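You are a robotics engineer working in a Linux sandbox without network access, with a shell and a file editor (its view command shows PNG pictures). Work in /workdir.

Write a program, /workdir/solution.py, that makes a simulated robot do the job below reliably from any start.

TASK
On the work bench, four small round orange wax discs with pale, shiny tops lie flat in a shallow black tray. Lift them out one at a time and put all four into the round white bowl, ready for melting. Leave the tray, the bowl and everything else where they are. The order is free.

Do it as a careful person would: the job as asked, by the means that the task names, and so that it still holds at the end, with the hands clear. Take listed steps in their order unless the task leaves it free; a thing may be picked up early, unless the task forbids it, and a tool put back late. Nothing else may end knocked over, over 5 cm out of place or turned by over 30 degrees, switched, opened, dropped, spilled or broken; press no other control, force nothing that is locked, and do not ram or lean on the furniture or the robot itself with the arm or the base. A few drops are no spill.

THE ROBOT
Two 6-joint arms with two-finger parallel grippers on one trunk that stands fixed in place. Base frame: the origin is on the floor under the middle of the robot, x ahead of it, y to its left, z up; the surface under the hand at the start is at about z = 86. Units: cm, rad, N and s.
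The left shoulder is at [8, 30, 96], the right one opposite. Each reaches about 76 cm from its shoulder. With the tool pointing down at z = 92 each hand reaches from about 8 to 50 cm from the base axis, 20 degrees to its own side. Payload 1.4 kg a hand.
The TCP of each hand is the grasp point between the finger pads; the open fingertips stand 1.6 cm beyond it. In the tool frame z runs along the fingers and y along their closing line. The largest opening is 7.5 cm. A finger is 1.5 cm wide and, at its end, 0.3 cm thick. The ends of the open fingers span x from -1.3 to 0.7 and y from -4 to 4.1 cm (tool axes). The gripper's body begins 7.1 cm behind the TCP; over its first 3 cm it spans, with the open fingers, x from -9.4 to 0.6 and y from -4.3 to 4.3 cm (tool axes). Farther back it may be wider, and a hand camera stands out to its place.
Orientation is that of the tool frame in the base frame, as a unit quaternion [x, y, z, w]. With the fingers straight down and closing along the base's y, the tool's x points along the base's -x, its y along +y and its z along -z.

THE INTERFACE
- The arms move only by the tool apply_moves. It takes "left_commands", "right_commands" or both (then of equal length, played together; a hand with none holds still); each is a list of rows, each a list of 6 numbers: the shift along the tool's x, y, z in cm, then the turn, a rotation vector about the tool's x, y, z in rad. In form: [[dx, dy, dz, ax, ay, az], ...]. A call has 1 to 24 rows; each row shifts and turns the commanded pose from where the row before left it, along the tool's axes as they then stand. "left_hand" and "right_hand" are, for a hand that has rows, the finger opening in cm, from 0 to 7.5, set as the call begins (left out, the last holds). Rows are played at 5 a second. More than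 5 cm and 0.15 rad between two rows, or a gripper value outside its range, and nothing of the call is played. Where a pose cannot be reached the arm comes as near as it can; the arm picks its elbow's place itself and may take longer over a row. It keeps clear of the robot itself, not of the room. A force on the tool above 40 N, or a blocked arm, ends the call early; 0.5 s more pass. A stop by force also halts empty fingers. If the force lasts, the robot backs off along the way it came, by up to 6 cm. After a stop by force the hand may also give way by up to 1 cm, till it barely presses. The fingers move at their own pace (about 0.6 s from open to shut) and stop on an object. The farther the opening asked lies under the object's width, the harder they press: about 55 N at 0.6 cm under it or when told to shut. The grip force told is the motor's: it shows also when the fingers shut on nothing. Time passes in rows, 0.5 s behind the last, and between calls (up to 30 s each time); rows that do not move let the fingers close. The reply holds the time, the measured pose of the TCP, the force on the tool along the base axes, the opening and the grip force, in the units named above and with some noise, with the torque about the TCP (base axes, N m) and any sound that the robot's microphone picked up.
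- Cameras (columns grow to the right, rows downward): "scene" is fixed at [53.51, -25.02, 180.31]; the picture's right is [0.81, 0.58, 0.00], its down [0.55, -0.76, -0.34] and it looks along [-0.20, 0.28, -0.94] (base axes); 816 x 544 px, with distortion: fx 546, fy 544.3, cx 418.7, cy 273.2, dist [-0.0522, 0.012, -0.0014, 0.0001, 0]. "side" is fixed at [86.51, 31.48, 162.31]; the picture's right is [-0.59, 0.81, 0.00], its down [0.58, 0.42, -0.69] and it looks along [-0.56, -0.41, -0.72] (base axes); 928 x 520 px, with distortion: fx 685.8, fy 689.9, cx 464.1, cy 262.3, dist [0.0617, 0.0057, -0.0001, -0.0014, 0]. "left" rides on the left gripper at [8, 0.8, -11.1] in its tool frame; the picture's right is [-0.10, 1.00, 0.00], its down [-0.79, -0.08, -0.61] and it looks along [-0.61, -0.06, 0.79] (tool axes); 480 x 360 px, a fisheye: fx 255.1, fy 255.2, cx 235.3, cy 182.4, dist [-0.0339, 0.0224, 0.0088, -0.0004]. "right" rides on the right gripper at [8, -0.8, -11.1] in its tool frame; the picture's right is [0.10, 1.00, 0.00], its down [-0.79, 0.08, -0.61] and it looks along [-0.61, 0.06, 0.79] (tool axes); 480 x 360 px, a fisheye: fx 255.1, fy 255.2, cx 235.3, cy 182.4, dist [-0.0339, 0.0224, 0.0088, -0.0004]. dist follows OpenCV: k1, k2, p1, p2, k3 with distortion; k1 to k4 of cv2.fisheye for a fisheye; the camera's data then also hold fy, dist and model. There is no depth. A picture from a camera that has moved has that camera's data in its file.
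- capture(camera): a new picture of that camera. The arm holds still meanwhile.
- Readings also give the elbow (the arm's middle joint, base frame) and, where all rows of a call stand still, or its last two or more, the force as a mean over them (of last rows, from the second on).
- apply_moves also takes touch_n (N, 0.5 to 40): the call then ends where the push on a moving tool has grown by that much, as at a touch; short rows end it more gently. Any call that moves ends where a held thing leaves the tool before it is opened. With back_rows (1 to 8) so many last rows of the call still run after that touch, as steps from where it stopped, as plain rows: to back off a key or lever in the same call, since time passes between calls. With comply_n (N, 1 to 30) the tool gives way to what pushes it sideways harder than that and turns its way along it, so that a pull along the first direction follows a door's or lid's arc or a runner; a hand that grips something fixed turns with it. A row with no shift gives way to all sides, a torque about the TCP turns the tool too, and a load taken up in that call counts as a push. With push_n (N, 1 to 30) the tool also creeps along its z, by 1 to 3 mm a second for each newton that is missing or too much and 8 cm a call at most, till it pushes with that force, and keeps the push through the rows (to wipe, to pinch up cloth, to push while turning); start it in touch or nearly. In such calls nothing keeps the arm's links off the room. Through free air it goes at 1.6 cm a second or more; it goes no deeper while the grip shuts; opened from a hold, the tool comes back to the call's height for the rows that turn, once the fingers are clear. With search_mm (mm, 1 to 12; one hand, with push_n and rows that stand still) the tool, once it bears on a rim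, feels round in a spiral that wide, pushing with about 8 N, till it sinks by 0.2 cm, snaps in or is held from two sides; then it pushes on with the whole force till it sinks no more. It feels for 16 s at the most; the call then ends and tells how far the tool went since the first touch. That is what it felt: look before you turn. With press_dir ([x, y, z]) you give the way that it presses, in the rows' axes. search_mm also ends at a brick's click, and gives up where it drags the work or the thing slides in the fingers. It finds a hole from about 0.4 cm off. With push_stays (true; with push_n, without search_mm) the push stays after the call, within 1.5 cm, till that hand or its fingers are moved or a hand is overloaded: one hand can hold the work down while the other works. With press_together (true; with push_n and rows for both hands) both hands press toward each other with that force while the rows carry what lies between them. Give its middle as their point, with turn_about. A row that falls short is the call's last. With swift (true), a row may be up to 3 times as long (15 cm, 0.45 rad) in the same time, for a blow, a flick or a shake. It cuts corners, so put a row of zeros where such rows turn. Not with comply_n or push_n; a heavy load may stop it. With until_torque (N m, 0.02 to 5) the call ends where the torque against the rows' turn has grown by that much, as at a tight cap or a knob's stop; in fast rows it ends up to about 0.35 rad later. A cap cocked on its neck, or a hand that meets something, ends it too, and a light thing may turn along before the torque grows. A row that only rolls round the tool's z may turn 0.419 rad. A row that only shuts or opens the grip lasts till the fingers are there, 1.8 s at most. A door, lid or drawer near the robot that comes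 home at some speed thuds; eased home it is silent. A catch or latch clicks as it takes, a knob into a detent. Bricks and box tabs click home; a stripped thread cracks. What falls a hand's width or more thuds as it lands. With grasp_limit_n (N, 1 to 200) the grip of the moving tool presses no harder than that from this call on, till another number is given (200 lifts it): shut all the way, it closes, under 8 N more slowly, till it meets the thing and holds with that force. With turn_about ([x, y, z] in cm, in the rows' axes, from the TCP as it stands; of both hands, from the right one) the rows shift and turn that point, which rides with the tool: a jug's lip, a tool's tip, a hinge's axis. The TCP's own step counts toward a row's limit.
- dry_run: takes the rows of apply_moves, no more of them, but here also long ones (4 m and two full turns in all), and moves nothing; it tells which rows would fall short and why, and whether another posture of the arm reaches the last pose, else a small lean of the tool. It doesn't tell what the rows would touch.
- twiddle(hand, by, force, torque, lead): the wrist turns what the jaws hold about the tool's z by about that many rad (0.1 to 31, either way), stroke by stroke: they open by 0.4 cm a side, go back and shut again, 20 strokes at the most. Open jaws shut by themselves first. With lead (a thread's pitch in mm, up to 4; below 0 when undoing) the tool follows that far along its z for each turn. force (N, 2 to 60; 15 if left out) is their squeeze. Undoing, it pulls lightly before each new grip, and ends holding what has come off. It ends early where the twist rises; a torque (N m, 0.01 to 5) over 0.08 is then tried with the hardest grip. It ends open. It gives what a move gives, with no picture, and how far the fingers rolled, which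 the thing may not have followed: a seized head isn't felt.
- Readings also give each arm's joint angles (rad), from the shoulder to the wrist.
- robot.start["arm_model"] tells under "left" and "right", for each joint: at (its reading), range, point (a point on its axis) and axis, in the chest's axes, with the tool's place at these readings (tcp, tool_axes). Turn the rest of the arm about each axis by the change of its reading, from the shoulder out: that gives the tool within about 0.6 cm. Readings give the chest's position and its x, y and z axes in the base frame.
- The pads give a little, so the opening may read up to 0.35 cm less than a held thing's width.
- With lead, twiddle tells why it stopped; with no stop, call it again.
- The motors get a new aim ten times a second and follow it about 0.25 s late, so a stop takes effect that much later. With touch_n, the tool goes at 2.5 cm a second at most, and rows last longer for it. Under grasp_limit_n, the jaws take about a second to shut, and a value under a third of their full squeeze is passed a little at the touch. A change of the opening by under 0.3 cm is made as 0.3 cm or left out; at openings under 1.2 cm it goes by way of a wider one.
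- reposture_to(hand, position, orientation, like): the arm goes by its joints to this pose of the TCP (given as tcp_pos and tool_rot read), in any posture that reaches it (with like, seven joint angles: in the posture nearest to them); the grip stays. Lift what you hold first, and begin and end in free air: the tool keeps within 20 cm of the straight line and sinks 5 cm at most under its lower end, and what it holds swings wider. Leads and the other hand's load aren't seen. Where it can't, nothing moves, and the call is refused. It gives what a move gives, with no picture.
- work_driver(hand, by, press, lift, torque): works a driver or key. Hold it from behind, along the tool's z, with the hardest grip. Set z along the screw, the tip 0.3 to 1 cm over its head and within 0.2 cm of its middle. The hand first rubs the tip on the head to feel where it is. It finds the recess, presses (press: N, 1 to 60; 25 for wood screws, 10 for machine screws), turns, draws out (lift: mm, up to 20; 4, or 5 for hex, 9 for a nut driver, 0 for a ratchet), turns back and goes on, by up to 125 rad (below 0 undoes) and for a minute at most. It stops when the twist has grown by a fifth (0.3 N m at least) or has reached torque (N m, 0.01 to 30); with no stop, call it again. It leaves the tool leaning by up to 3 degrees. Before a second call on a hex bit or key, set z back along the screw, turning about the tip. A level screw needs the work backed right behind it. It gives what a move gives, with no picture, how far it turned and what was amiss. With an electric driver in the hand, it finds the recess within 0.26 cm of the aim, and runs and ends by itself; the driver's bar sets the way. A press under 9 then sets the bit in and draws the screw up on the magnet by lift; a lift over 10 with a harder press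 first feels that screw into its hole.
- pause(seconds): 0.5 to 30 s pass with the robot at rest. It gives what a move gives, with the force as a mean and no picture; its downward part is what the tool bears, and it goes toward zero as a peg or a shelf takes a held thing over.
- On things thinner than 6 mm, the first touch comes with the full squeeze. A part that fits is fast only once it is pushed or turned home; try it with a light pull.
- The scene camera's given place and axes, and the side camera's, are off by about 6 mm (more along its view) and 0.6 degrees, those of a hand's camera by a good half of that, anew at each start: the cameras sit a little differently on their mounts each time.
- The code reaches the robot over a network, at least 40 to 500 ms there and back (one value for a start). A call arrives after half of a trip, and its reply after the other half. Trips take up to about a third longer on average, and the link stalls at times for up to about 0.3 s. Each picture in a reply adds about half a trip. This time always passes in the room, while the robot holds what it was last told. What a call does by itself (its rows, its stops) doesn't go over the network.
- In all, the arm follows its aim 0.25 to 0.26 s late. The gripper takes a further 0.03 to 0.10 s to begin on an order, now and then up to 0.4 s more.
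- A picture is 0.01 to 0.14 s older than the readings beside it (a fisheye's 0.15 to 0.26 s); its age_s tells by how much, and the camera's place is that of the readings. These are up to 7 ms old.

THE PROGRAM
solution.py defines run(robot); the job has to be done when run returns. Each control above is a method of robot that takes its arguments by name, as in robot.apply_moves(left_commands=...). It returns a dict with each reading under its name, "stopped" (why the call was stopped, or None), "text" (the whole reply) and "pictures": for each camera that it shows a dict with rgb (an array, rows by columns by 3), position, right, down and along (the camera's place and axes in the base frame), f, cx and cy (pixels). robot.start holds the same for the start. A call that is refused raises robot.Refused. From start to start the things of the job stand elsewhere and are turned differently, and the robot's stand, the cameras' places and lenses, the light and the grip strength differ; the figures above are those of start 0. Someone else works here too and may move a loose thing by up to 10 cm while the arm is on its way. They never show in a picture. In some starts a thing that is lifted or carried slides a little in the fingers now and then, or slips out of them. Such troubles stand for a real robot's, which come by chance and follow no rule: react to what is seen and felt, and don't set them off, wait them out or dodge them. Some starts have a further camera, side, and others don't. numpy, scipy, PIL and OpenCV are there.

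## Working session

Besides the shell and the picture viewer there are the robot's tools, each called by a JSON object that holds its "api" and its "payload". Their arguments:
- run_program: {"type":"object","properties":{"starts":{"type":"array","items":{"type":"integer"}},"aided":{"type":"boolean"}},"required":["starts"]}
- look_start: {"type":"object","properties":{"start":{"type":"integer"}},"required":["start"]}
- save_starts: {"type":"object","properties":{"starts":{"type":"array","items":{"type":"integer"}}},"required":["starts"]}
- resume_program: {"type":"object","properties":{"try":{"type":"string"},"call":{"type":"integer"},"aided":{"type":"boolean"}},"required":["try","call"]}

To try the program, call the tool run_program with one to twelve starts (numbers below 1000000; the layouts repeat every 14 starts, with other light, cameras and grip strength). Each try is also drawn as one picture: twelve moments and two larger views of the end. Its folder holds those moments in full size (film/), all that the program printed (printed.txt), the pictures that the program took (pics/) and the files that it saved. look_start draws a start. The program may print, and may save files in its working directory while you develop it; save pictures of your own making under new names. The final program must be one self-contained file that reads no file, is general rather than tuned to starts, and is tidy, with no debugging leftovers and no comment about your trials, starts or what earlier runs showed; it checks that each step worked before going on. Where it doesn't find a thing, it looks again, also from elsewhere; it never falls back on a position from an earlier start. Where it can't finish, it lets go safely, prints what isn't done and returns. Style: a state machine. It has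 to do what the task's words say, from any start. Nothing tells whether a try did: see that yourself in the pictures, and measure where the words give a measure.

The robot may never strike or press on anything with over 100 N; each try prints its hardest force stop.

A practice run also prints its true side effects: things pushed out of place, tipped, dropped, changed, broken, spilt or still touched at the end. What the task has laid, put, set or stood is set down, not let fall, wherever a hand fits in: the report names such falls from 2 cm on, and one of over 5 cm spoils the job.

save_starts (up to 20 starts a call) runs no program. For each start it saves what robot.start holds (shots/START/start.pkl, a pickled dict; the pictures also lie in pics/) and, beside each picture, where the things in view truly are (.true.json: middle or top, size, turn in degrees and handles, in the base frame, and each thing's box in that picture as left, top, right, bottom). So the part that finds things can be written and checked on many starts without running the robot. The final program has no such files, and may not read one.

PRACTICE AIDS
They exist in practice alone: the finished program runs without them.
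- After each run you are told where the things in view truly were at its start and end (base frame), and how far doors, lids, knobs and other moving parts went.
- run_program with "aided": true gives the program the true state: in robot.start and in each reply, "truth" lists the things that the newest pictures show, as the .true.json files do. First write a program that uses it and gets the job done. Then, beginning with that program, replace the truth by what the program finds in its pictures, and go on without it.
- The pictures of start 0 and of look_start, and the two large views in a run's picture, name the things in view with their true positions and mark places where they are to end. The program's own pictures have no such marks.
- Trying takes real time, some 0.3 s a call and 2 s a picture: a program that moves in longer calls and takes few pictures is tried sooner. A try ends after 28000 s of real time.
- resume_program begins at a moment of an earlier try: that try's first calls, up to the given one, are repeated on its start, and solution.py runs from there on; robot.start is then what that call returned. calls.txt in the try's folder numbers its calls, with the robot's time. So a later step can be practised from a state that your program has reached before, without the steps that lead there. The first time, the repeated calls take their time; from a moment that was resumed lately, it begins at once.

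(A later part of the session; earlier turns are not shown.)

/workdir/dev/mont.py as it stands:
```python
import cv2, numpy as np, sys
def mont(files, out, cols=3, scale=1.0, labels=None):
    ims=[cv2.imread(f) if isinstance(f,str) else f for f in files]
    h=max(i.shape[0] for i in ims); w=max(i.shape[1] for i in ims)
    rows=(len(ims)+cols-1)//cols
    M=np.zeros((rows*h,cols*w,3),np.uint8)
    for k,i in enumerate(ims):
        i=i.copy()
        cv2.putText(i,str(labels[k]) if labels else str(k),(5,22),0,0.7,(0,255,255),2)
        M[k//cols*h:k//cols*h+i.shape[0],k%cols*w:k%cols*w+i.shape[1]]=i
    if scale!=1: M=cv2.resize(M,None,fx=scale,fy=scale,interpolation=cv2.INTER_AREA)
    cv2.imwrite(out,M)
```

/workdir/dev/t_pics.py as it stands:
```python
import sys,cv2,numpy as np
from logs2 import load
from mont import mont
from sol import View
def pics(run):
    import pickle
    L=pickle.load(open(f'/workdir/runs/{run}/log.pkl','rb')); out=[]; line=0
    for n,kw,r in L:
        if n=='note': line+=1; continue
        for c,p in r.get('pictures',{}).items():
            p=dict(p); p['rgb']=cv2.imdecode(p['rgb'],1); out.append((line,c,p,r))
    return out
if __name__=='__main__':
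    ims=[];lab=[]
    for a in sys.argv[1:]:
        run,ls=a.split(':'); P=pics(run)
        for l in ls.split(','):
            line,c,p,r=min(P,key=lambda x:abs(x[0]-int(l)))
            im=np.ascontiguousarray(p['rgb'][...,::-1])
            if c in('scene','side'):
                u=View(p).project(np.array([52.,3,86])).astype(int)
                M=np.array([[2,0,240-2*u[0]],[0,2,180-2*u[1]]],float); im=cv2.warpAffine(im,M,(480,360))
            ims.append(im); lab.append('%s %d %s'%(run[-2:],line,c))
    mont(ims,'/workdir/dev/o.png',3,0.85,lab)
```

```bash
cd /workdir/dev && cat b_plan.py
```

```text
# ---------------------------------------------------------------- the layout

class Layout:
    """The bowl, the tray and the discs as one picture shows them. The bowl and tray given stand in if it doesn't."""

    def __init__(self, view, bowl=None, tray=None):
        self.view = view
        found = find_bowl(view, grid(WORK_MIDDLE, WORK_HALF, 0.8, BOWL_RIM_Z))
        self.bowl, self.tray = bowl if found is None else found, tray
        self.inside, self.outside = [], []
        if self.bowl is None:
            return
        places = grid(WORK_MIDDLE, WORK_HALF, 0.5, FLOOR_Z)
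        for place, score in spot_discs(view, places[gap(places, self.bowl) > BOWL_RADIUS - 1.5]):
            quality = fit_disc(view, place)[2]
            dbg('cand', place, score, quality)  #DBG
            if quality > 0.62 and score + quality > 1.1:
                self.outside.append(spot_discs(view, grid(place, 0.5, 0.125, FLOOR_Z), 1)[0][0])
        places = grid(self.bowl, BOWL_FLOOR_RADIUS, 0.2, FLOOR_Z)
        self.inside = [place for place, _ in spot_discs(view, places[gap(places, self.bowl) < BOWL_FLOOR_RADIUS])]
        if self.outside:
            near = tray[0] if tray else np.median(self.outside, axis=0)
            self.tray = find_tray(view, grid(near, 16, 1.0, TRAY_RIM_Z - 0.3)) or tray
            self.outside = [self.settle(disc) for disc in self.outside]

    def settle(self, disc):
        """The disc put on its ground, and out of the tray's wall if it seems to be a little way in."""
        if self.beyond_tray(disc) < 0:
            middle, turn = self.tray
            along, room = (disc - middle) @ turn, np.r_[TRAY_HALF - TRAY_WALL - DISC_RADIUS, np.inf]
            disc = disc + turn @ np.clip(np.clip(along, -room, room) - along, -0.5, 0.5)
        return at_height(disc, self.ground(disc))

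    def beyond_tray(self, points):
        """How far the points lie outside the tray's rim; negative inside it."""
        if self.tray is None:
            return np.full(points.shape[:-1], np.inf)
        middle, turn = self.tray
        return np.max(abs(((points - middle) @ turn)[..., :2]) - TRAY_HALF, axis=-1)

    def ground(self, points):
        return np.where(self.beyond_tray(points) < 0, FLOOR_Z, BENCH_Z)

    def room(self, points, without=None):
        """How far the points are from the tray's wall, the bowl and the discs."""
        wall = abs(self.beyond_tray(points) + TRAY_WALL / 2) - TRAY_WALL / 2
        discs = [gap(points, disc) - DISC_RADIUS for disc in self.outside if disc is not without]
        return np.min([wall, gap(points, self.bowl) - BOWL_RADIUS] + discs, axis=0)

    def is_propped(self, disc):
        """Whether the disc is so close to the wall or to another disc that it must be leaning on it."""
        return self.room(disc, disc) < 1.45 < gap(disc, self.bowl) - BOWL_RADIUS

    def relief(self, points, margin, without=None):
        """The height of what lies under the points or within the margin of them."""
        beyond = self.beyond_tray(points)
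        top = np.where((beyond > -TRAY_WALL - margin) & (beyond < margin), TRAY_RIM_Z, self.ground(points))
        r = gap(points, self.bowl)
        bowl = np.interp(r + margin, [BOWL_FLOOR_RADIUS, BOWL_RADIUS - 0.1], [FLOOR_Z, BOWL_RIM_Z])
        top = np.where(r < BOWL_RADIUS + 3 * margin, bowl, top)
        for disc in self.inside + self.outside:
            if disc is not without:
                height = np.interp(gap(points, disc) - margin, *DISC_PROFILE[::-1].T, right=-np.inf)
                top = np.maximum(top, disc[2] + height)
        return top

    def overlap(self, points, margin, without=None):
        """How much higher the points would have to be to clear everything by the margin."""
        return max(np.max(self.relief(points, margin, without) - points[..., 2]), 0.0)

    def is_hidden(self, place, camera):
        """Whether the bowl is between the camera and a disc at this place."""
        lines = sight_lines(place, camera)
        radius = np.interp(lines[..., 2], [BENCH_Z, BOWL_RIM_Z + 0.3], [BOWL_FLOOR_RADIUS, BOWL_RADIUS + 0.7], right=0)
        return np.any(gap(lines, self.bowl) < radius)

    def inland(self, points):
        """How far the points lie within the outline round the tray and the bowl's foot, where the bench surely is."""
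        middle, turn = self.tray
        feet = np.vstack([middle + (CORNERS * TRAY_HALF) @ turn[:, :2].T, self.bowl + ring(BOWL_FLOOR_RADIUS, 0, 12)])
        sides = ConvexHull(feet[:, :2]).equations
        return -np.max(points[..., :2] @ sides[:, :2].T + sides[:, 2], axis=-1)

    def is_bare(self, place, radius=7.0):
        """Whether there is no other thing round this place than the tray, the bowl and the discs."""
        points = place + np.vstack([ring(share * radius, 0, 24) for share in (0.2, 0.45, 0.7, 1.0)])
        wooden = abs(sample(self.view.orange, self.view.project(points)) - self.view.wood) < 0.25
        known = (self.beyond_tray(points) < 1.5) | (gap(points, self.bowl) < BOWL_RADIUS + 3) | (self.inland(points) < -1)
        return np.all(wooden | known | np.any([gap(points, disc) < 3 for disc in self.outside], axis=0))


# ---------------------------------------------------------------- planning

# A way to take on a disc, with the hand turned by `swing` and leaning by at least `lean`.
# The hand comes down `aside` of the disc, then grips it or moves by `shove`.
# `relay` is the plan for setting it down for the other arm. Costs count as degrees of lean.
Plan = namedtuple("Plan", "cost arm place swing lean aside shove relay", defaults=(0, LEAST_LEAN, np.zeros(3), None, None))


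def cheapest(plans):
    return min(plans, key=lambda plan: plan.cost)


def grip_tip(disc, rot):
    """Where the tip goes so that the pads meet the disc's foot at its widest."""
    return disc - max(0.7 - 0.012 * lean_of(rot), 0.2) * ahead_of(rot)


def hindrance(layout, tips, rot, place, disc, slack=0.0):
    """The cost of what is in the way of the hand at these tips, or of its camera's sight of the place."""
    hand, camera = tips[:, None] + HAND @ rot.T, tips[0] + UP + rot @ (CAMERA - TIP)
    at_bowl = (gap(hand, layout.bowl) < BOWL_RADIUS + 0.5) & (hand[..., 2] < BOWL_RIM_Z + 0.3)
    if at_bowl.any() or layout.is_hidden(place, camera):
        return np.inf
    cost = sum(weight * layout.overlap(hand, margin + slack, disc) for margin, weight in ((0.05, 25), (0.25, 8), (0.5, 3)))
    return cost + 4 * layout.overlap(sight_lines(place, camera), 0.1, disc)


def stances(arm, layout, place):
    """The turns that the hand can take at a place, each as a plan with only its own cost."""
    near_bowl = gap(place, layout.bowl) < BOWL_RADIUS + 8
    swings = [0] + [sign * swing for swing in range(15, 76 if near_bowl else 61, 15) for sign in (1, -1)]
    for swing, lean in product(swings, (LEAST_LEAN, 22, 32, 40) if near_bowl else (LEAST_LEAN,)):
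        rot = arm.attitude(place + 4 * UP, swing, lean)
        if lean == LEAST_LEAN or lean_of(rot) < lean + 0.5:
            yield Plan(lean_of(rot) + 0.1 * abs(swing), arm, place, swing, lean), rot


def plan_grip(arm, layout, disc, place=None, slack=0.0):
    """The best way for the arm to straddle the disc where it lies, or at another place."""
    best = Plan(np.inf, arm, disc if place is None else place)
    for plan, rot in stances(arm, layout, best.place):
        if plan.cost < best.cost:
            cost = hindrance(layout, grip_tip(plan.place, rot)[None], rot, plan.place, disc, slack)
            best = cheapest([best, plan._replace(cost=plan.cost + cost)])
            if plan.swing == 0 and cost < 0.5:
                break
    return best


def plan_shove(arm, layout, disc):
    """The best way for the arm to move the disc into the open with one finger: behind it, or at the bowl also on top."""
    best = Plan(np.inf, arm, disc)
    steps = np.linspace(0, SHOVE_LENGTH, 10)[:, None]
    height = TRAY_RIM_Z + 0.4 - disc[2] if layout.is_propped(disc) else 0.5
    holds = [(2.2, height, 0), (1.95, height, 3), (1.7, height, 8)]  # from the disc's middle, height, risk
    if gap(disc, layout.bowl) < BOWL_RADIUS + 5:
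        holds += [(0.0, DRAG_HEIGHT, 5), (-0.7, DRAG_HEIGHT, 10)]
    for (plan, rot), side, slant in product(stances(arm, layout, disc), (-1, 1), np.radians([0, 15, -15, 30, -30])):
        way = -side * np.cos(slant) * rot[:, 1] + np.sin(slant) * ahead_of(rot)
        room = layout.room(disc + steps * way, disc)
        blocked = room.min() < min(room[0], DISC_RADIUS) - 0.05 or room[-1] < min(room[0] + 0.7, 4.0)
        end = disc + SHOVE_LENGTH * way
        if blocked or plan.cost > best.cost or layout.inland(end) < min(layout.inland(disc), DISC_RADIUS):
            continue
        outlook = 5 * max(4.0 - room[-1], 0) + 15 * (not layout.is_bare(end, 4.0))
        for distance, height, risk in holds:
            aside = height * UP - distance * way - side * OPENING / 2 * rot[:, 1] + 0.4 * (distance <= 0) * ahead_of(rot)
            cost = hindrance(layout, grip_tip(disc + aside, rot) + steps * way, rot, disc, disc) + outlook + risk
            best = cheapest([best, plan._replace(cost=plan.cost + cost, aside=aside, shove=SHOVE_LENGTH * way)])
    return best


def plan_relay(helper, placer, layout, disc, weighed):
    """Where the helper best sets the disc down for the placer: in the tray if that is easy, else on the bare bench."""
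    middle = (disc + layout.bowl) / 2
    places = grid(middle, [14, 18], 0.5, BENCH_Z)
    places[:, 2] = layout.ground(places)
    places = places[(layout.room(places, disc) > 4.0) & (gap(places, layout.bowl) > BOWL_RADIUS + 6)]
    places = places[layout.inland(places) > DISC_RADIUS]
    reach = np.maximum(gap(places, placer.pivot), gap(places, helper.pivot))
    places = places[np.argsort(np.maximum(reach, 47) + 0.02 * gap(places, middle))]
    in_tray = iter(places[places[:, 2] > BENCH_Z])
    on_bench = filter(layout.is_bare, places[places[:, 2] == BENCH_Z])
    best = Plan(np.inf, helper, disc)
    for candidates in (in_tray, on_bench):
        for place in islice(candidates, 40):
            laying, taking = (weighed(plan_grip(arm, layout, disc, place, 0.4)) for arm in (helper, placer))
            best = cheapest([best, laying._replace(cost=max(laying.cost, taking.cost))])
        if best.cost <= EASY_LEAN + 2:
            break
    return best


def plan_in_bowl(layout, load, rot):
    """The tip's place, from the bowl's middle, at which the held disc gets lowest, out of the way of the next."""
    body = np.vstack([HAND, load]) @ rot.T
    spots = grid(layout.bowl, 2.6, 0.2, 0.0)
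    tips = at_height(-load.mean(axis=0) @ rot.T, 0) + spots
    heights = np.max(layout.relief(tips[:, None] + body, 0.3) - body[:, 2], axis=1)
    apart = np.min([np.full(len(spots), 4.0)] + [gap(spots, disc) for disc in layout.inside], axis=0)
    ahead = (spots - layout.bowl) @ ahead_of(rot)
    k = np.argmin(heights - 0.2 * apart - 0.1 * gap(spots, layout.bowl) - 0.02 * ahead)
    return at_height(tips[k], heights[k]) - layout.bowl


# ---------------------------------------------------------------- the arms

class Setback(Exception):
    """A step didn't work out."""


class Arm:
    """One arm. Poses are those of its fingertips (TIP), with the hand's turn as its camera has shown it to be."""

    def __init__(self, robot, side):
        self.robot, self.side = robot, side
        joints = np.array(robot.start["arm_model"][side]["point"]) + robot.start["chest position"]
        self.pivot, self.shoulder = joints[:2]
        self.twist = np.eye(3)  # from the turn that the motors read to the true one
        self.camera_shift = None
        self.offsets = [np.zeros(3)]  # from places in the layout to where this arm has found them
        self.note(robot.start)
        self.aim = self.tcp, self.read_rot

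    def note(self, reply):
        self.tcp = np.array(reply[f"{self.side}_tcp_pos"])
        self.read_rot = Rotation.from_quat(reply[f"{self.side}_tool_rot"]).as_matrix()
        self.opening = reply[f"{self.side}_gripper_width"]

    @property
    def rot(self):
        return self.read_rot @ self.twist

    @property
    def tip(self):
        return self.tcp + self.rot @ TIP

    @property
    def swing(self):
        """Degrees by which the hand is turned from facing straight away from the shoulder."""
        out, ahead = self.tip - self.pivot, ahead_of(self.rot)
        return np.degrees(np.arctan2(np.cross(out, ahead)[2], out @ ahead))

    @property
    def holding(self):
        return 2 * DISC_PROFILE[-1, 0] < self.opening < OPENING - 0.4

    def attitude(self, tip, swing=0, least=LEAST_LEAN):
        """The most upright turn of the hand with which the arm reaches this point."""
        out = tip - self.pivot
        leans = np.radians(np.arange(min(least, 60), 61))
        angles = np.stack([np.full(len(leans), np.arctan2(out[1], out[0]) + np.radians(swing)), -leans], axis=1)
        rots = Rotation.from_euler("ZY", angles).as_matrix() @ np.diag([-1.0, 1.0, -1.0])
        read = rots @ self.twist.T
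        wrist = tip - rots @ TIP + read @ WRIST
        radial = unit((wrist - self.pivot) * [1, 1, 0])
        pitch = np.arctan2(read[:, 2, 2], np.sum(read[:, :, 2] * radial, axis=1))
        far = gap(wrist, self.pivot) - gap(self.shoulder, self.pivot) - WRIST_LINK * np.cos(pitch)
        high = wrist[:, 2] - self.shoulder[2] - WRIST_LINK * np.sin(pitch)
        span = np.hypot(far, high)
        sag = np.arccos(np.clip((span**2 + FOREARM**2 - UPPER_ARM**2) / (2 * span * FOREARM), -1, 1))
        reached = (span < UPPER_ARM + FOREARM - 0.7) & (np.arctan2(high, far) - sag - pitch < WRIST_BEND)
        return rots[reached.argmax() if reached.any() else -1]

    def pose_over(self, place, height, swing=0, least=LEAST_LEAN):
        """The pose over a place from which a glide ends there as upright as the reach allows."""
        lean = lean_of(self.attitude(place + 4 * UP, swing, least)) + LEAN_UP * height
        return place + height * UP, self.attitude(place + height * UP, swing, lean)

    def leaning_to(self, tip):
        """The turn at a point nearby that keeps the shoulder from reversing, and so its friction steady."""
        lean = lean_of(self.rot) + (tip - self.tip) @ (LEAN_AHEAD * ahead_of(self.rot) + LEAN_UP * UP)
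        return self.attitude(tip, self.swing, max(lean, 0))

    def play(self, aims, pace=1.0, rest=1, opening=None, **options):
        """Lead the commanded pose through these poses of the TCP, at so many cm a row."""
        tcp, rot = self.aim
        rows, path = [], []
        for goal, goal_rot in aims:
            turn = Rotation.from_matrix(rot.T @ goal_rot).as_rotvec()
            count = int(max(1, np.ceil(np.linalg.norm(goal - tcp) / pace), np.ceil(np.linalg.norm(turn) / 0.08)))
            shift = (goal - tcp) / count
            for _ in range(count):
                rows.append(np.r_[rot.T @ shift, turn / count].tolist())
                tcp, rot = tcp + shift, rot @ Rotation.from_rotvec(turn / count).as_matrix()
                path.append((tcp, rot))
        rows += [[0.0] * 6] * rest
        path += [(tcp, rot)] * rest
        if opening is not None:
            options[f"{self.side}_hand"] = opening
        for k in range(0, len(rows), 24):
            reply = self.robot.apply_moves(**{f"{self.side}_commands": rows[k:k + 24]}, **options)
            self.note(reply)
            self.aim = path[k:k + 24][-1]
            short = "out of reach" in reply["text"]
            dbg('mv', self.side[0], reply['clock'], 'tip', self.tip, 'lag', self.tcp - self.aim[0], 'tilt', lean_of(self.rot), 'w', self.opening, reply[f'{self.side}_grasp_force'], 'F', np.array(reply[f'{self.side}_wrist_force']), 'SHORT' if short else '', reply['stopped'] or '')  #DBG
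            if reply["stopped"] or short or np.linalg.norm(self.tcp - self.aim[0]) > 4:
                self.aim = self.tcp, self.read_rot  # the robot goes on from where it has got to
                if reply["stopped"]:
                    raise Setback(reply["stopped"])
                return

    def go(self, *poses, **options):
        """Pass through these poses (tip, turn), to within the joints' friction."""
        self.play([(tip - rot @ TIP, rot @ self.twist.T) for tip, rot in poses], **options)

    def glide(self, tip):
        """A short move by just what is missing to this point, which cancels the friction's lag."""
        (tcp, aim_rot), rot = self.aim, self.leaning_to(tip)
        self.play([(tcp + tip - rot @ TIP - self.tcp, aim_rot @ self.read_rot.T @ rot @ self.twist.T)], pace=0.7, rest=2)

    def lower(self, tip):
        """Glide down to this point in short steps, or till something bears the hand. Gives the height that is left."""
        push = 0.0
        while self.tip[2] > tip[2] + 0.15:
            goal = at_height(tip, max(self.tip[2] - 0.7, tip[2]))
            self.glide(goal)
            push = max(push + self.tip[2] - goal[2], 0.0)
            lag = self.tcp[2] - self.aim[0][2]
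            if push > 0.5 and lag > FRICTION_LAG or push > 2 * FRICTION_LAG:
                left = self.tip[2] - tip[2]
                dbg('stop', 'arrived' if left < 0.45 else 'BLOCKED', left, push, lag)  #DBG
                self.play([(self.aim[0] + min(push - 0.1, 0.7) * UP, self.aim[1])])
                return left
        return self.tip[2] - tip[2]

    def lift(self, z, **options):
        if self.tip[2] < z - 1:
            tip = at_height(self.tip, z)
            self.go((tip, self.leaning_to(tip)), rest=0, **options)

    def park(self):
        """Straight up, then out of the fixed cameras' sight."""
        home = at_height(self.pivot + [24, 10 * np.sign(self.pivot[1]), 0], TRAVEL_Z + 2)
        self.lift(TRAVEL_Z, pace=1.2)
        if gap(self.tip, home) > 2:
            self.go((home, self.attitude(home, least=15)), pace=3.5)

    def view(self, picture=None):
        view = View(picture or self.robot.capture(camera=self.side)["pictures"][self.side])
        if self.camera_shift is None:
            shift, quality = locate_fingers(view, self.tcp, self.read_rot, self.opening)
            dbg('fingers', self.side, shift, quality)  #DBG
            if quality > 0.75:
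                self.camera_shift = shift
        turn = self.rot @ self.read_rot.T
        view.origin = self.tcp + turn @ (view.origin - self.tcp)
        view.axes = view.axes @ turn.T
        if self.camera_shift is not None:
            view.origin += self.rot @ self.camera_shift
        return view

    def level(self, axis, point):
        """Take this axis, as just seen, to be upright; gives where a point seen with it then lies."""
        turn = Rotation.from_rotvec(np.cross(axis, UP)).as_matrix()
        self.twist = self.read_rot.T @ turn @ self.rot
        return self.tcp + turn @ (point - self.tcp)
```

```bash
cd /workdir/dev && cat c_job.py; cat z_dev.py; cat build.sh
```

```text
# ---------------------------------------------------------------- the job

class Job:
    """A state machine: each state is a method that returns the next one."""

    def __init__(self, robot):
        self.robot = robot
        self.arms = [Arm(robot, side) for side in ("left", "right")]
        self.cameras = [name for name in ("scene", "side") if name in robot.start["pictures"]]
        self.attempts = self.in_bowl = 0
        self.failed = []  # plans that came to nothing
        self.layout = self.plan = None
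        self.relayed = None  # where a disc has just been set down for the other arm
        self.arm = self.arms[0]  # the one at work
        self.bowl = None  # where that arm finds the bowl
        self.load = None  # points of the held disc's foot, from the tip, in tool axes
        self.grip_lean = 0.0

    def run(self):
        state, mishaps = self.prepare, 0
        while state:
            dbg('STATE', state.__name__)  #DBG
            try:
                state = state()
            except (Setback, self.robot.Refused) as setback:
                print(f"Setback in {state.__name__}: {setback}")
                mishaps += 1
                if self.plan and self.load is None:
                    self.failed.append(self.plan)
                if mishaps > 2 * MOST_ATTEMPTS:
                    state = self.report
                elif self.load is not None and self.arm.holding and state != self.put_back:
                    state = self.put_back
                else:
                    state = self.withdraw

    # States

    def prepare(self):
        """See where the fingers are in the hand cameras."""
        for arm in self.arms:
            arm.view(self.robot.start["pictures"][arm.side])
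        return self.withdraw

    def survey(self):
        """Count the discs; look from further places till one is found outside the bowl or all are inside."""
        bowl, tray = None, self.layout and self.layout.tray
        for view in chain(self.views(), self.views()):
            layout = Layout(view, bowl, tray)
            dbg('survey', view.origin, layout.bowl, 'out', np.array(layout.outside), 'in', np.array(layout.inside))  #DBG
            bowl = layout.bowl
            self.in_bowl = min(max(self.in_bowl, len(layout.inside)), max(DISC_COUNT - len(layout.outside), 0))
            if layout.outside and layout.tray:
                self.layout = layout
                return self.choose if self.attempts < MOST_ATTEMPTS else self.report
            if layout.inside and self.in_bowl == DISC_COUNT:
                break
        return self.report

    def choose(self):
        """Settle which disc comes next: the nearest to the arm at the bowl, unless it has given trouble."""
        placer, helper = sorted(self.arms, key=lambda arm: gap(arm.pivot, self.layout.bowl))
        discs = sorted(self.layout.outside, key=lambda disc: gap(disc, placer.pivot) + 4 * len(self.failed_at(disc)))
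        for disc in discs:
            plan = self.plan_for(disc, placer, helper)
            dbg('choose', plan.arm.side, disc, plan.cost, plan.swing, 'room', self.layout.room(disc, disc), 'lean', plan.lean, '' if plan.shove is None else 'shove', '' if plan.shove is None else plan.shove, plan.relay.place if plan.relay else '')  #DBG
            if np.isfinite(plan.cost):
                self.plan, self.arm, self.relayed = plan, plan.arm, None
                self.attempts += 1
                return self.approach
        print("No hand fits in at the discs that are left.")
        return self.report

    def approach(self):
        """Bring the fingers down round the disc, looking at it on the way."""
        arm, plan = self.arm, self.plan
        disc, aside = plan.place + np.median(arm.offsets, axis=0), at_height(plan.aside, 0)
        arm.go(arm.pose_over(disc + aside, TRAVEL_Z - plan.place[2], plan.swing, plan.lean), pace=3.5, opening=OPENING)
        heights = [4.6, max(2.4, plan.aside[2] + 1.6)]
        if gap(plan.place, self.layout.bowl) < BOWL_RADIUS + 9:
            heights.insert(0, 8.0)
        within = 4.5 if self.failed_at(plan.place) else 3.5
        for height in heights:
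            arm.glide(grip_tip(disc + aside, arm.rot) + height * UP)
            disc, within = self.sight_disc(disc, within), 1.5
            if disc is None:
                raise Setback("the disc is not where it was")
        if plan.shove is None:
            if arm.lower(grip_tip(disc, arm.rot) + 0.8 * UP) > 0.5:
                raise Setback("the fingers don't get in beside the disc")
            between = self.sight_disc(disc, 1.2)
            disc = disc if between is None else between
        arm.offsets.append(disc - plan.place)
        return self.grip if plan.shove is None else self.shove

    def shove(self):
        arm, plan = self.arm, self.plan
        tip = grip_tip(plan.place + arm.offsets[-1] + plan.aside, arm.rot)
        arm.glide(tip + 1.6 * UP)
        left = arm.lower(tip)
        dbg('down', arm.tip - tip)  #DBG
        if left > 0.6:
            raise Setback("the finger doesn't get in beside the disc")
        for share in (0.33, 0.67, 1.0):
            arm.glide(tip + share * plan.shove)
        self.failed.append(plan)  # counts only if the disc is still there
        return self.withdraw

    def grip(self):
        """The disc tapers, so the fingers shut with their tips pressed on the ground."""
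        arm, disc = self.arm, self.plan.place + self.arm.offsets[-1]
        if arm.lower(grip_tip(disc, arm.rot)) > 0.6:
            raise Setback("the fingers don't get down beside the disc")
        dbg('stop', 'arrived', arm.tip[2] - disc[2], 0, arm.tcp[2] - arm.aim[0][2])  #DBG
        arm.glide(grip_tip(disc, arm.rot) - GRIP_PRESS * UP)
        dbg('down', arm.tip - grip_tip(disc, arm.rot))  #DBG
        arm.play([], rest=12, opening=0.0, grasp_limit_n=GRIP_FORCE)
        dbg('GRIP', arm.side, 'tilt', lean_of(arm.rot), 'rel', (disc - arm.tip) @ np.array([ahead_of(arm.rot), arm.rot[:, 1], UP]).T, 'roll', np.degrees(arm.rot[2, 1]), 'w', arm.opening)  #DBG
        if not SURE_WIDTH[0] < arm.opening < SURE_WIDTH[1]:
            raise Setback("no sure grip")
        foot = np.vstack([ring(DISC_RADIUS, 0, 16), ring(1.0, 0, 8)])
        self.load = (at_height(disc - arm.tip, 0) + foot) @ arm.rot
        self.load[:, 1] -= self.load[:, 1].mean()
        self.grip_lean = lean_of(arm.rot)
        return self.relay if self.plan.relay else self.carry

    def relay(self):
        """Set the disc down for the other arm; on the bench, only once the hand has felt that it is borne."""
        arm, plan = self.arm, self.plan.relay
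        if not self.set_down(plan) or plan.place[2] == BENCH_Z and arm.lower(arm.tip - 2 * UP) < 1.0:
            self.failed.append(plan)
            raise Setback("there is no level ground where the disc was to go")
        self.relayed = plan.place
        return self.withdraw

    def put_back(self):
        self.set_down(self.plan)
        return self.withdraw

    def carry(self):
        """Stay low as far as the bowl, then rise over its rim."""
        arm = self.arm
        bowl = self.bowl_from_afar()
        self.bowl = self.layout.bowl + arm.offsets[-1] if bowl is None else bowl
        low = arm.tip[2] + LOW_CARRY
        arm.lift(low, pace=0.8)
        above, rot = self.pose_over_bowl()
        away, far = unit((arm.tip - above) * [1, 1, 0]), gap(arm.tip, above)
        way = at_height(above + min(far, 15) * away, low), above + min(far, 13) * away
        arm.go(*[(tip, arm.attitude(tip, least=lean_of(rot))) for tip in way], (above, rot), pace=2.0, rest=2)
        return self.line_up

    def line_up(self):
        """Hover over the disc's place in the bowl, till two looks agree on where the bowl is."""
        arm, lined_up = self.arm, False
        for _ in range(6):
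            bowl = find_bowl(arm.view(), grid(self.bowl, 12, 0.8, self.bowl[2]))
            if bowl is None:
                bowl, lined_up = self.bowl_from_afar(), False
            if bowl is None:
                break
            moved, self.bowl = gap(bowl, self.bowl), bowl
            if lined_up and moved < 0.8:
                return self.lay_in_bowl
            lined_up = moved < 2.5
            if lined_up:
                arm.glide(at_height(self.tip_in_bowl(), bowl[2] + 1.3))
            else:
                arm.go(self.pose_over_bowl(), pace=2.0, rest=2)
        raise Setback("the bowl is not where it was")

    def lay_in_bowl(self):
        arm, tip = self.arm, self.tip_in_bowl()
        dbg('spot', tip - self.bowl + BOWL_DEPTH * UP, lean_of(arm.leaning_to(tip)))  #DBG
        arm.glide(tip + 2.2 * UP)
        arm.lower(tip + 0.1 * UP)
        dbg('down', arm.tip - tip)  #DBG
        if arm.tip[2] > self.bowl[2] - 1.5:
            raise Setback("the hand doesn't get down into the bowl")
        self.in_bowl += 1
        return self.withdraw

    def withdraw(self):
        """Let go, and clear the fixed cameras' sight."""
        self.plan = self.load = None
        if self.arm.opening < OPENING - 0.3:
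            self.arm.play([], rest=4, opening=OPENING)
        for arm in self.arms:
            arm.park()
        return self.survey

    def report(self):
        if self.in_bowl == DISC_COUNT:
            print("Done: all discs are in the bowl.")
        else:
            print(f"Not done: {DISC_COUNT - self.in_bowl} of the {DISC_COUNT} discs are not known to be in the bowl.")
        print('attempts', self.attempts)  #DBG

    # Steps that the states use

    def fixed_view(self, camera):
        return View(self.robot.capture(camera=camera)["pictures"][camera])

    def views(self):
        """Pictures of the bench: by the fixed cameras, then by each hand held over it."""
        yield from map(self.fixed_view, self.cameras)
        for arm in self.arms:
            views = []
            for y in (0.7, 0.1):
                tip = np.array([WORK_MIDDLE[0] - 10, y * arm.pivot[1], TRAVEL_Z + 6])
                arm.go((tip, arm.attitude(tip)), pace=3.5, rest=2)
                views.append(arm.view())
            arm.park()
            yield from views

    def plan_for(self, disc, placer, helper):
        """Whether the disc goes to the bowl, to a place where the placer can take it, or first into the open."""
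        layout = self.layout
        plan = self.weighed(plan_grip(placer, layout, disc))
        if self.relayed is not None and gap(disc, self.relayed) < 2 and plan.cost < EASY_LEAN + 10:
            return plan
        if plan.cost > EASY_LEAN:
            fetch = self.weighed(plan_grip(helper, layout, disc))
            relay = plan_relay(helper, placer, layout, disc, self.weighed)
            dbg('costs', plan.cost, fetch.cost, relay.cost)  #DBG
            if max(fetch.cost, relay.cost) < plan.cost - 3:
                plan = fetch._replace(relay=relay)
        cramped = layout.room(disc, disc) < 3.6 or gap(disc, layout.bowl) < BOWL_RADIUS + 5
        if plan.cost > EASY_LEAN and cramped or len(self.failed_at(disc)) > 1:
            plan = cheapest([plan] + [self.weighed(plan_shove(arm, layout, disc)) for arm in self.arms])
        return plan

    def failed_at(self, disc):
        return [plan for plan in self.failed if gap(plan.place, disc) < 2]

    def weighed(self, plan):
        """The plan, dearer for each time that the like of it has failed."""
        alike = [other for other in self.failed_at(plan.place) if other.arm is plan.arm and (other.shove is None) == (plan.shove is None)]
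        return plan._replace(cost=plan.cost + 5 * len(alike))

    def sight_disc(self, expected, within):
        found = find_disc(self.arm.view(), expected, within)
        if found is None:
            return None
        disc, axis, quality = found
        return self.arm.level(axis, disc) if quality > 0.75 and axis[2] > np.cos(np.radians(9)) else disc

    def bowl_from_afar(self):
        for camera in self.cameras:
            bowl = find_bowl(self.fixed_view(camera), grid(self.layout.bowl, 12, 0.8, BOWL_RIM_Z))
            if bowl is not None:
                return bowl + self.arm.offsets[-1]
        return None

    def pose_over_bowl(self):
        return self.arm.pose_over(self.bowl - BOWL_DEPTH * UP, BOWL_DEPTH + 3, least=BOWL_LEAN)

    def tip_in_bowl(self):
        tip = self.bowl - BOWL_DEPTH * UP
        for _ in range(2):
            tip = self.bowl + plan_in_bowl(self.layout, self.load, self.arm.leaning_to(tip))
        return tip

    def set_down(self, plan):
        """Lower the held disc onto the plan's place; tells whether it got down there."""
        arm, place = self.arm, plan.place + self.arm.offsets[-1]
        least = max(plan.lean, self.grip_lean - 8)
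        load = self.load @ arm.attitude(place + 4 * UP, plan.swing, least).T
        tip = place - at_height(load.mean(axis=0), load[:, 2].min())
        near_bowl = min(gap(arm.tip, self.layout.bowl), gap(tip, self.layout.bowl)) < BOWL_RADIUS + 7
        height = TRAVEL_Z - tip[2] if near_bowl else LOW_CARRY
        arm.lift(tip[2] + height, pace=0.8)
        arm.go(arm.pose_over(tip, height, plan.swing, least), pace=2.0)
        arm.glide(tip + 1.5 * UP)
        left = arm.lower(tip + 0.1 * UP)
        dbg('down', arm.tip - tip)  #DBG
        return left < 1.0


def run(robot):
    Job(robot).run()


_lines = []
def dbg(*a):
    f = lambda x: np.array2string(x, precision=2, suppress_small=True, max_line_width=999).replace('\n', '') if isinstance(x, np.ndarray) else ('%.2f' % x if isinstance(x, (float, np.floating)) else str(x))
    _lines.append(' '.join(map(f, a)))
    _log.append(('note', _lines[-1], {}))
_log = []
_run = run
def run(robot):
    import pickle, traceback
    def slim(r):
        r = dict(r); t = r.pop('text', '')
        for l in t.split('\n'):
            if 'sound' in l.lower() or 'heard' in l.lower() or 'thud' in l.lower(): dbg('SOUND', l)
        if 'truth' in r:
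            r['truth'] = [o for o in r['truth'] if o['name'] in ('wax disc', 'washing bowl', 'makeup tray')]
            if r.get('pictures'):
                dbg('   truth', *[o['name'][:4] + str(o['centre']).replace(' ', '') + ('t%d' % o['tilt'] if o['tilt'] else '') + ('y%d' % o['yaw'] if o['name'][0] == 'm' else '') for o in sorted(r['truth'], key=lambda o: o['name'])])
        r['pictures'] = {c: {**p, 'rgb': cv2.imencode('.png', p['rgb'])[1]} for c, p in r.get('pictures', {}).items()}
        return r
    def strip(r):
        return {k: v for k, v in r.items() if k != 'truth'}
    class P:
        start = strip(robot.start)
        Refused = robot.Refused
        def __getattr__(s, n):
            def f(**kw):
                r = getattr(robot, n)(**kw)
                _log.append((n, kw, slim(r)))
                return strip(r)
            return f
    _log.append(('start', {}, slim(robot.start)))
    try:
        _run(P())
    except Exception:
        print(traceback.format_exc())
    finally:
        pickle.dump(_log, open('log.pkl', 'wb'))
        open('trace.txt', 'w').write('\n'.join(_lines) + '\n')
#!/bin/bash
cd /workdir/dev
if [ "$1" = final ]; then cat a_vision.py b_plan.py c_job.py | grep -v '#DBG' > ../solution.py
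else cat a_vision.py b_plan.py c_job.py z_dev.py > ../solution.py; fi
cat a_vision.py b_plan.py c_job.py z_dev.py > sol.py
python3 -c "import ast;ast.parse(open('/workdir/solution.py').read())"
```

```bash
cd /workdir/dev && ls ../ && ls && cat t_dz.py && cat t_ov2.py && cat t_sum2.py
```

```text
dev
pics
runs
shots
solution.py
start0
a_vision.py
aided.py
b_plan.py
build.sh
c_job.py
cal1.py
cal2.py
cal3.py
cal4.py
cal5.py
ed.py
kin.py
logs.py
logs2.py
logwrap.py
m0.png
m1.png
m2.png
mont.py
o.png
o2.png
old
p_fit.py
p_vision.py
sol.py
t_det.py
t_dz.py
t_fit2.py
t_flip.py
t_grasp.py
t_grips.py
t_hand.py
t_in.py
t_joint.py
t_lay.py
t_off.py
t_ov.py
t_ov2.py
t_pics.py
t_plan.py
t_plan2.py
t_plan3.py
t_scene.py
t_scene2.py
t_shape.py
t_stop.py
t_sum.py
t_sum2.py
t_tray.py
t_tray2.py
t_wall.py
t_wood.py
x_drop.py
x_lag.py
x_walls.py
z_dev.py
import sys,re,glob,numpy as np
S={}
for f in sorted(sum([glob.glob(f'../runs/{r}_*/trace.txt') for r in sys.argv[1:]],[])):
    k=0;seq=[]
    for i,l in enumerate(open(f)):
        if l.startswith('STATE'):
            if l.startswith('STATE grip'):
                for k,(d,q,n) in enumerate(seq): S.setdefault((k,len(seq)),[]).append((*d,q,f[8:-10]+':%d'%n))
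            seq=[]
        if l.startswith('disc'):
            seq.append((np.array(re.search(r' d \[([^\]]*)\]',l).group(1).split(),float),float(l.split()[-1]),i+1))
for k,v in sorted(S.items()):
    a=np.array([x[:4] for x in v]); g=np.hypot(a[:,0],a[:,1])
    print(k,len(v),'dz',np.percentile(a[:,2],[0,2,50,98,100]).round(2),'gap',np.percentile(g,[50,98,100]).round(2),'q',np.percentile(a[:,3],[0,2,50]).round(2),v[a[:,2].argmin()][4],v[a[:,2].argmax()][4],v[g.argmax()][4])
"""overlay of find_disc at the 'disc' trace lines given"""
import sys,re,numpy as np,cv2,sol
from sol import *
from t_pics import pics
from mont import mont
def case(run,l,P=None,L=None):
    P=P or pics(run); L=L or open(f'../runs/{run}/trace.txt').read().split('\n')
    a,b=[np.array(x.split(),float) for x in re.findall(r'\[([^\]]*)\]',L[l-1])[:2]]
    line,c,p,r=[x for x in P if x[0]<l][-1]
    v=View(p)
    # the logged place is in the corrected camera's frame: search in the raw frame from there
    return v,p,a
if __name__=='__main__':
  ims=[];lab=[]
  for a in sys.argv[1:]:
    run,ls=a.split(':'); P=pics(run)
    for l in map(int,ls.split(',')):
        v,p,exp=case(run,l,P)
        sol._lines.clear(); f=find_disc(v,exp,2.5)
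        print(run,l,[x for x in sol._lines if x.startswith('disc')])
        if not f: f=(exp,UP,0)
        u=v.project(f[0]+0.8*UP); k=170/(2*DISC_RADIUS*v.pixels_per_cm(f[0]))
        M=np.array([[k,0,150-k*u[0]],[0,k,150-k*u[1]]]); im=cv2.warpAffine(np.ascontiguousarray(p['rgb'][...,::-1]),M,(300,300),flags=cv2.INTER_CUBIC)
        o=cv2.cvtColor(cv2.warpAffine((v.orange/1.6*255).astype(np.uint8),M,(300,300)),cv2.COLOR_GRAY2BGR)
        pts,nr=silhouette(v,Rotation.from_rotvec(np.cross(UP,f[1])).apply(DISC)+f[0],56)
        outer = abs(v.orange - np.median(sample(v.orange, v.project(f[0] + ring(3.2, 0, 24)))))
        fo,dr=find_edges(v,np.maximum(outer,v.glare),outer,v.project(pts),nr,max(0.1*v.pixels_per_cm(f[0]),1.5))
        for q,g,d in zip(v.project(pts),fo,dr):
            ok=np.linalg.norm(q-g)<1
            cv2.circle(im,tuple((M@np.r_[g,1]).round().astype(int)),1,(255,0,0) if d<0.2 else (0,255,0) if ok else (0,0,255),-1)
        ims.append(np.vstack([im,o])); lab.append('%s %d %.2f'%(run[-2:],l,f[2]))
  mont(ims,'o.png',4,1,lab)
import sys,re
import numpy as np
for r in sys.argv[1:]:
    L=[l.rstrip() for l in open(f'../runs/{r}/trace.txt')]
    print('==',r); line=''; tr=None
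    for i,l in enumerate(L):
        if 'truth' in l: tr=l
        if l.startswith('choose'):
            print(line); t=l.split(None,2)
            p=np.array(re.search(r'\[([^\]]*)\]',l).group(1).split(),float)
            rest=re.sub(r'\s+',' ',l[l.index(']')+1:]); rest=re.sub(r'\[[^\]]* 86\.4\d* ?\]','>T',rest); rest=re.sub(r'\[[^\]]* 86\. *\]','>B',rest)
            d=''
            if tr:
                D=[(np.array(x.split(','),float),tl) for x,tl in re.findall(r'wax \[([^\]]*)\](t-?\d+)?',tr)]
                if D:
                    q,tl=min(D,key=lambda d:np.linalg.norm((d[0]-p)[:2])); d='%s%s'%(str(q.tolist()).replace(' ',''),tl)
                    m=re.search(r'wash\[([^\]]*)\]',tr)
                    if m: d+=' b%.1f'%np.linalg.norm((np.array(m.group(1).split(','),float)-q)[:2])
            line='%d %s %s%s'%(i,t[1][0],d,re.sub(r'(\d\.\d)\d',r'\1',rest))
        if l.startswith('GRIP'): t=l.split(); line+=' | l%.0f w%s'%(float(t[3]),t[-1])
        if l.startswith('down'): line+=' dz%.1f'%float(l.strip(']').split()[-1])
        if l.startswith('disc') and float(l.split()[-1])<0.85: line+=' q'+l.split()[-1][1:]
        if l.startswith('mv') and 'held thing' in l: line+=' LOST'
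        if l.startswith('stop BLOCKED'): line+=' BLK'
        if 'SHORT' in l: line+=' SHORT'
        if l.startswith('SOUND'): line+=' '+l[6:16]
        if l=='STATE lay_in_bowl': line+=' BOWL'
    print(line)
```

```bash
cd /workdir/dev && ls ../tries | tail -40; python3 t_sum2.py 020_start35
```

```text
== 020_start35

23 r [50.0,-7.4,87.2] b30.2 11.0 0 room 4.1 lean 8 >T dz0.1 | l16 w3.65 dz0.0
74 l [48.9,-3.2,87.2] b26.0 24.0 0 room 3.9 lean 8 dz-0.0 | l21 w3.67 DROP 10.28 heard: thu
124 l [50.6,12.3,86.8] b10.6 13.0 0 room 3.3 lean 8 shove [-1.4 -3.3 0. ] dz0.5
173 l [49.6,9.7,86.8] b13.1 8.0 0 room 5.8 lean 8 dz0.0 | l6 w3.70 DROP 9.50 
230 l [53.2,12.6,86.8] b11.1 16.0 0 room 3.7 lean 8 shove [-1.3 -3.3 0. ] q.00
261 l [44.6,11.2,86.8] b12.4 12.5 -45 room 5.0 lean 8 dz0.2 | l5 w3.70 BOWL dz0.1
335 r [56.1,-7.4,87.2] b31.0 26.0 0 room 5.2 lean 8 >T dz0.1 | l26 w3.67 dz0.1
387 l [49.5,-3.0,87.2] b25.8 21.0 0 room 3.7 lean 8 dz-0.0 | l22 w3.65 BOWL dz0.1
448 r [50.2,-17.3,87.2] b40.1 8.0 0 room 4.1 lean 8 >T dz0.0 | l6 w3.70 dz-0.1
499 l [49.2,-3.4,87.2] b26.2 21.0 0 room 3.8 lean 8 dz0.0 | l22 w3.67 BOWL dz0.2
560 r [56.4,-17.5,87.2] b41.0 19.0 0 room 5.2 lean 8 >T dz0.0 | l20 w3.67 dz0.1
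609 l [49.4,-3.1,87.2] b25.9 21.0 0 room 3.8 lean 8 dz-0.0 | l21 w3.67 LOST
655 l [44.6,4.7,86.8]t180 b18.6 8.0 0 room 3.6 lean 8 q.77 q.80 BLK
698 l [44.6,4.7,86.8]t180 b18.6 18.0 0 room 3.6 lean 8 q.79 BLK
733 l [44.6,4.7,86.8]t180 b18.6 15.0 0 room 3.6 lean 8 shove [ 2.0 2.9 -0. ] BLK dz1.8
767 l [44.6,4.7,86.8]t180 b18.6 16.0 0 room 3.6 lean 8 shove [2.0 2.9 0. ] BLK dz2.0
801 l [44.6,4.7,86.8]t180 b18.6 18.0 0 room 3.6 lean 8 BLK
835 l [44.6,4.7,86.8]t180 b18.6 19.0 0 room 3.6 lean 8 shove [2.0 2.9 0. ] BLK dz1.7
869 r [44.6,4.7,86.8]t180 b18.6 20.0 30 room 3.6 lean 8 shove [ 3.5 0.7 -0. ] q.78 q.70 BLK dz0.5
910 l [46.8,4.3,86.8]t180 b18.6 15.5 -15 room 3.2 lean 8 q.80 q.81 BLK dz0.6 | l20 w3.70 BOWL dz0.0ls: cannot access '../tries': No such file or directory
```

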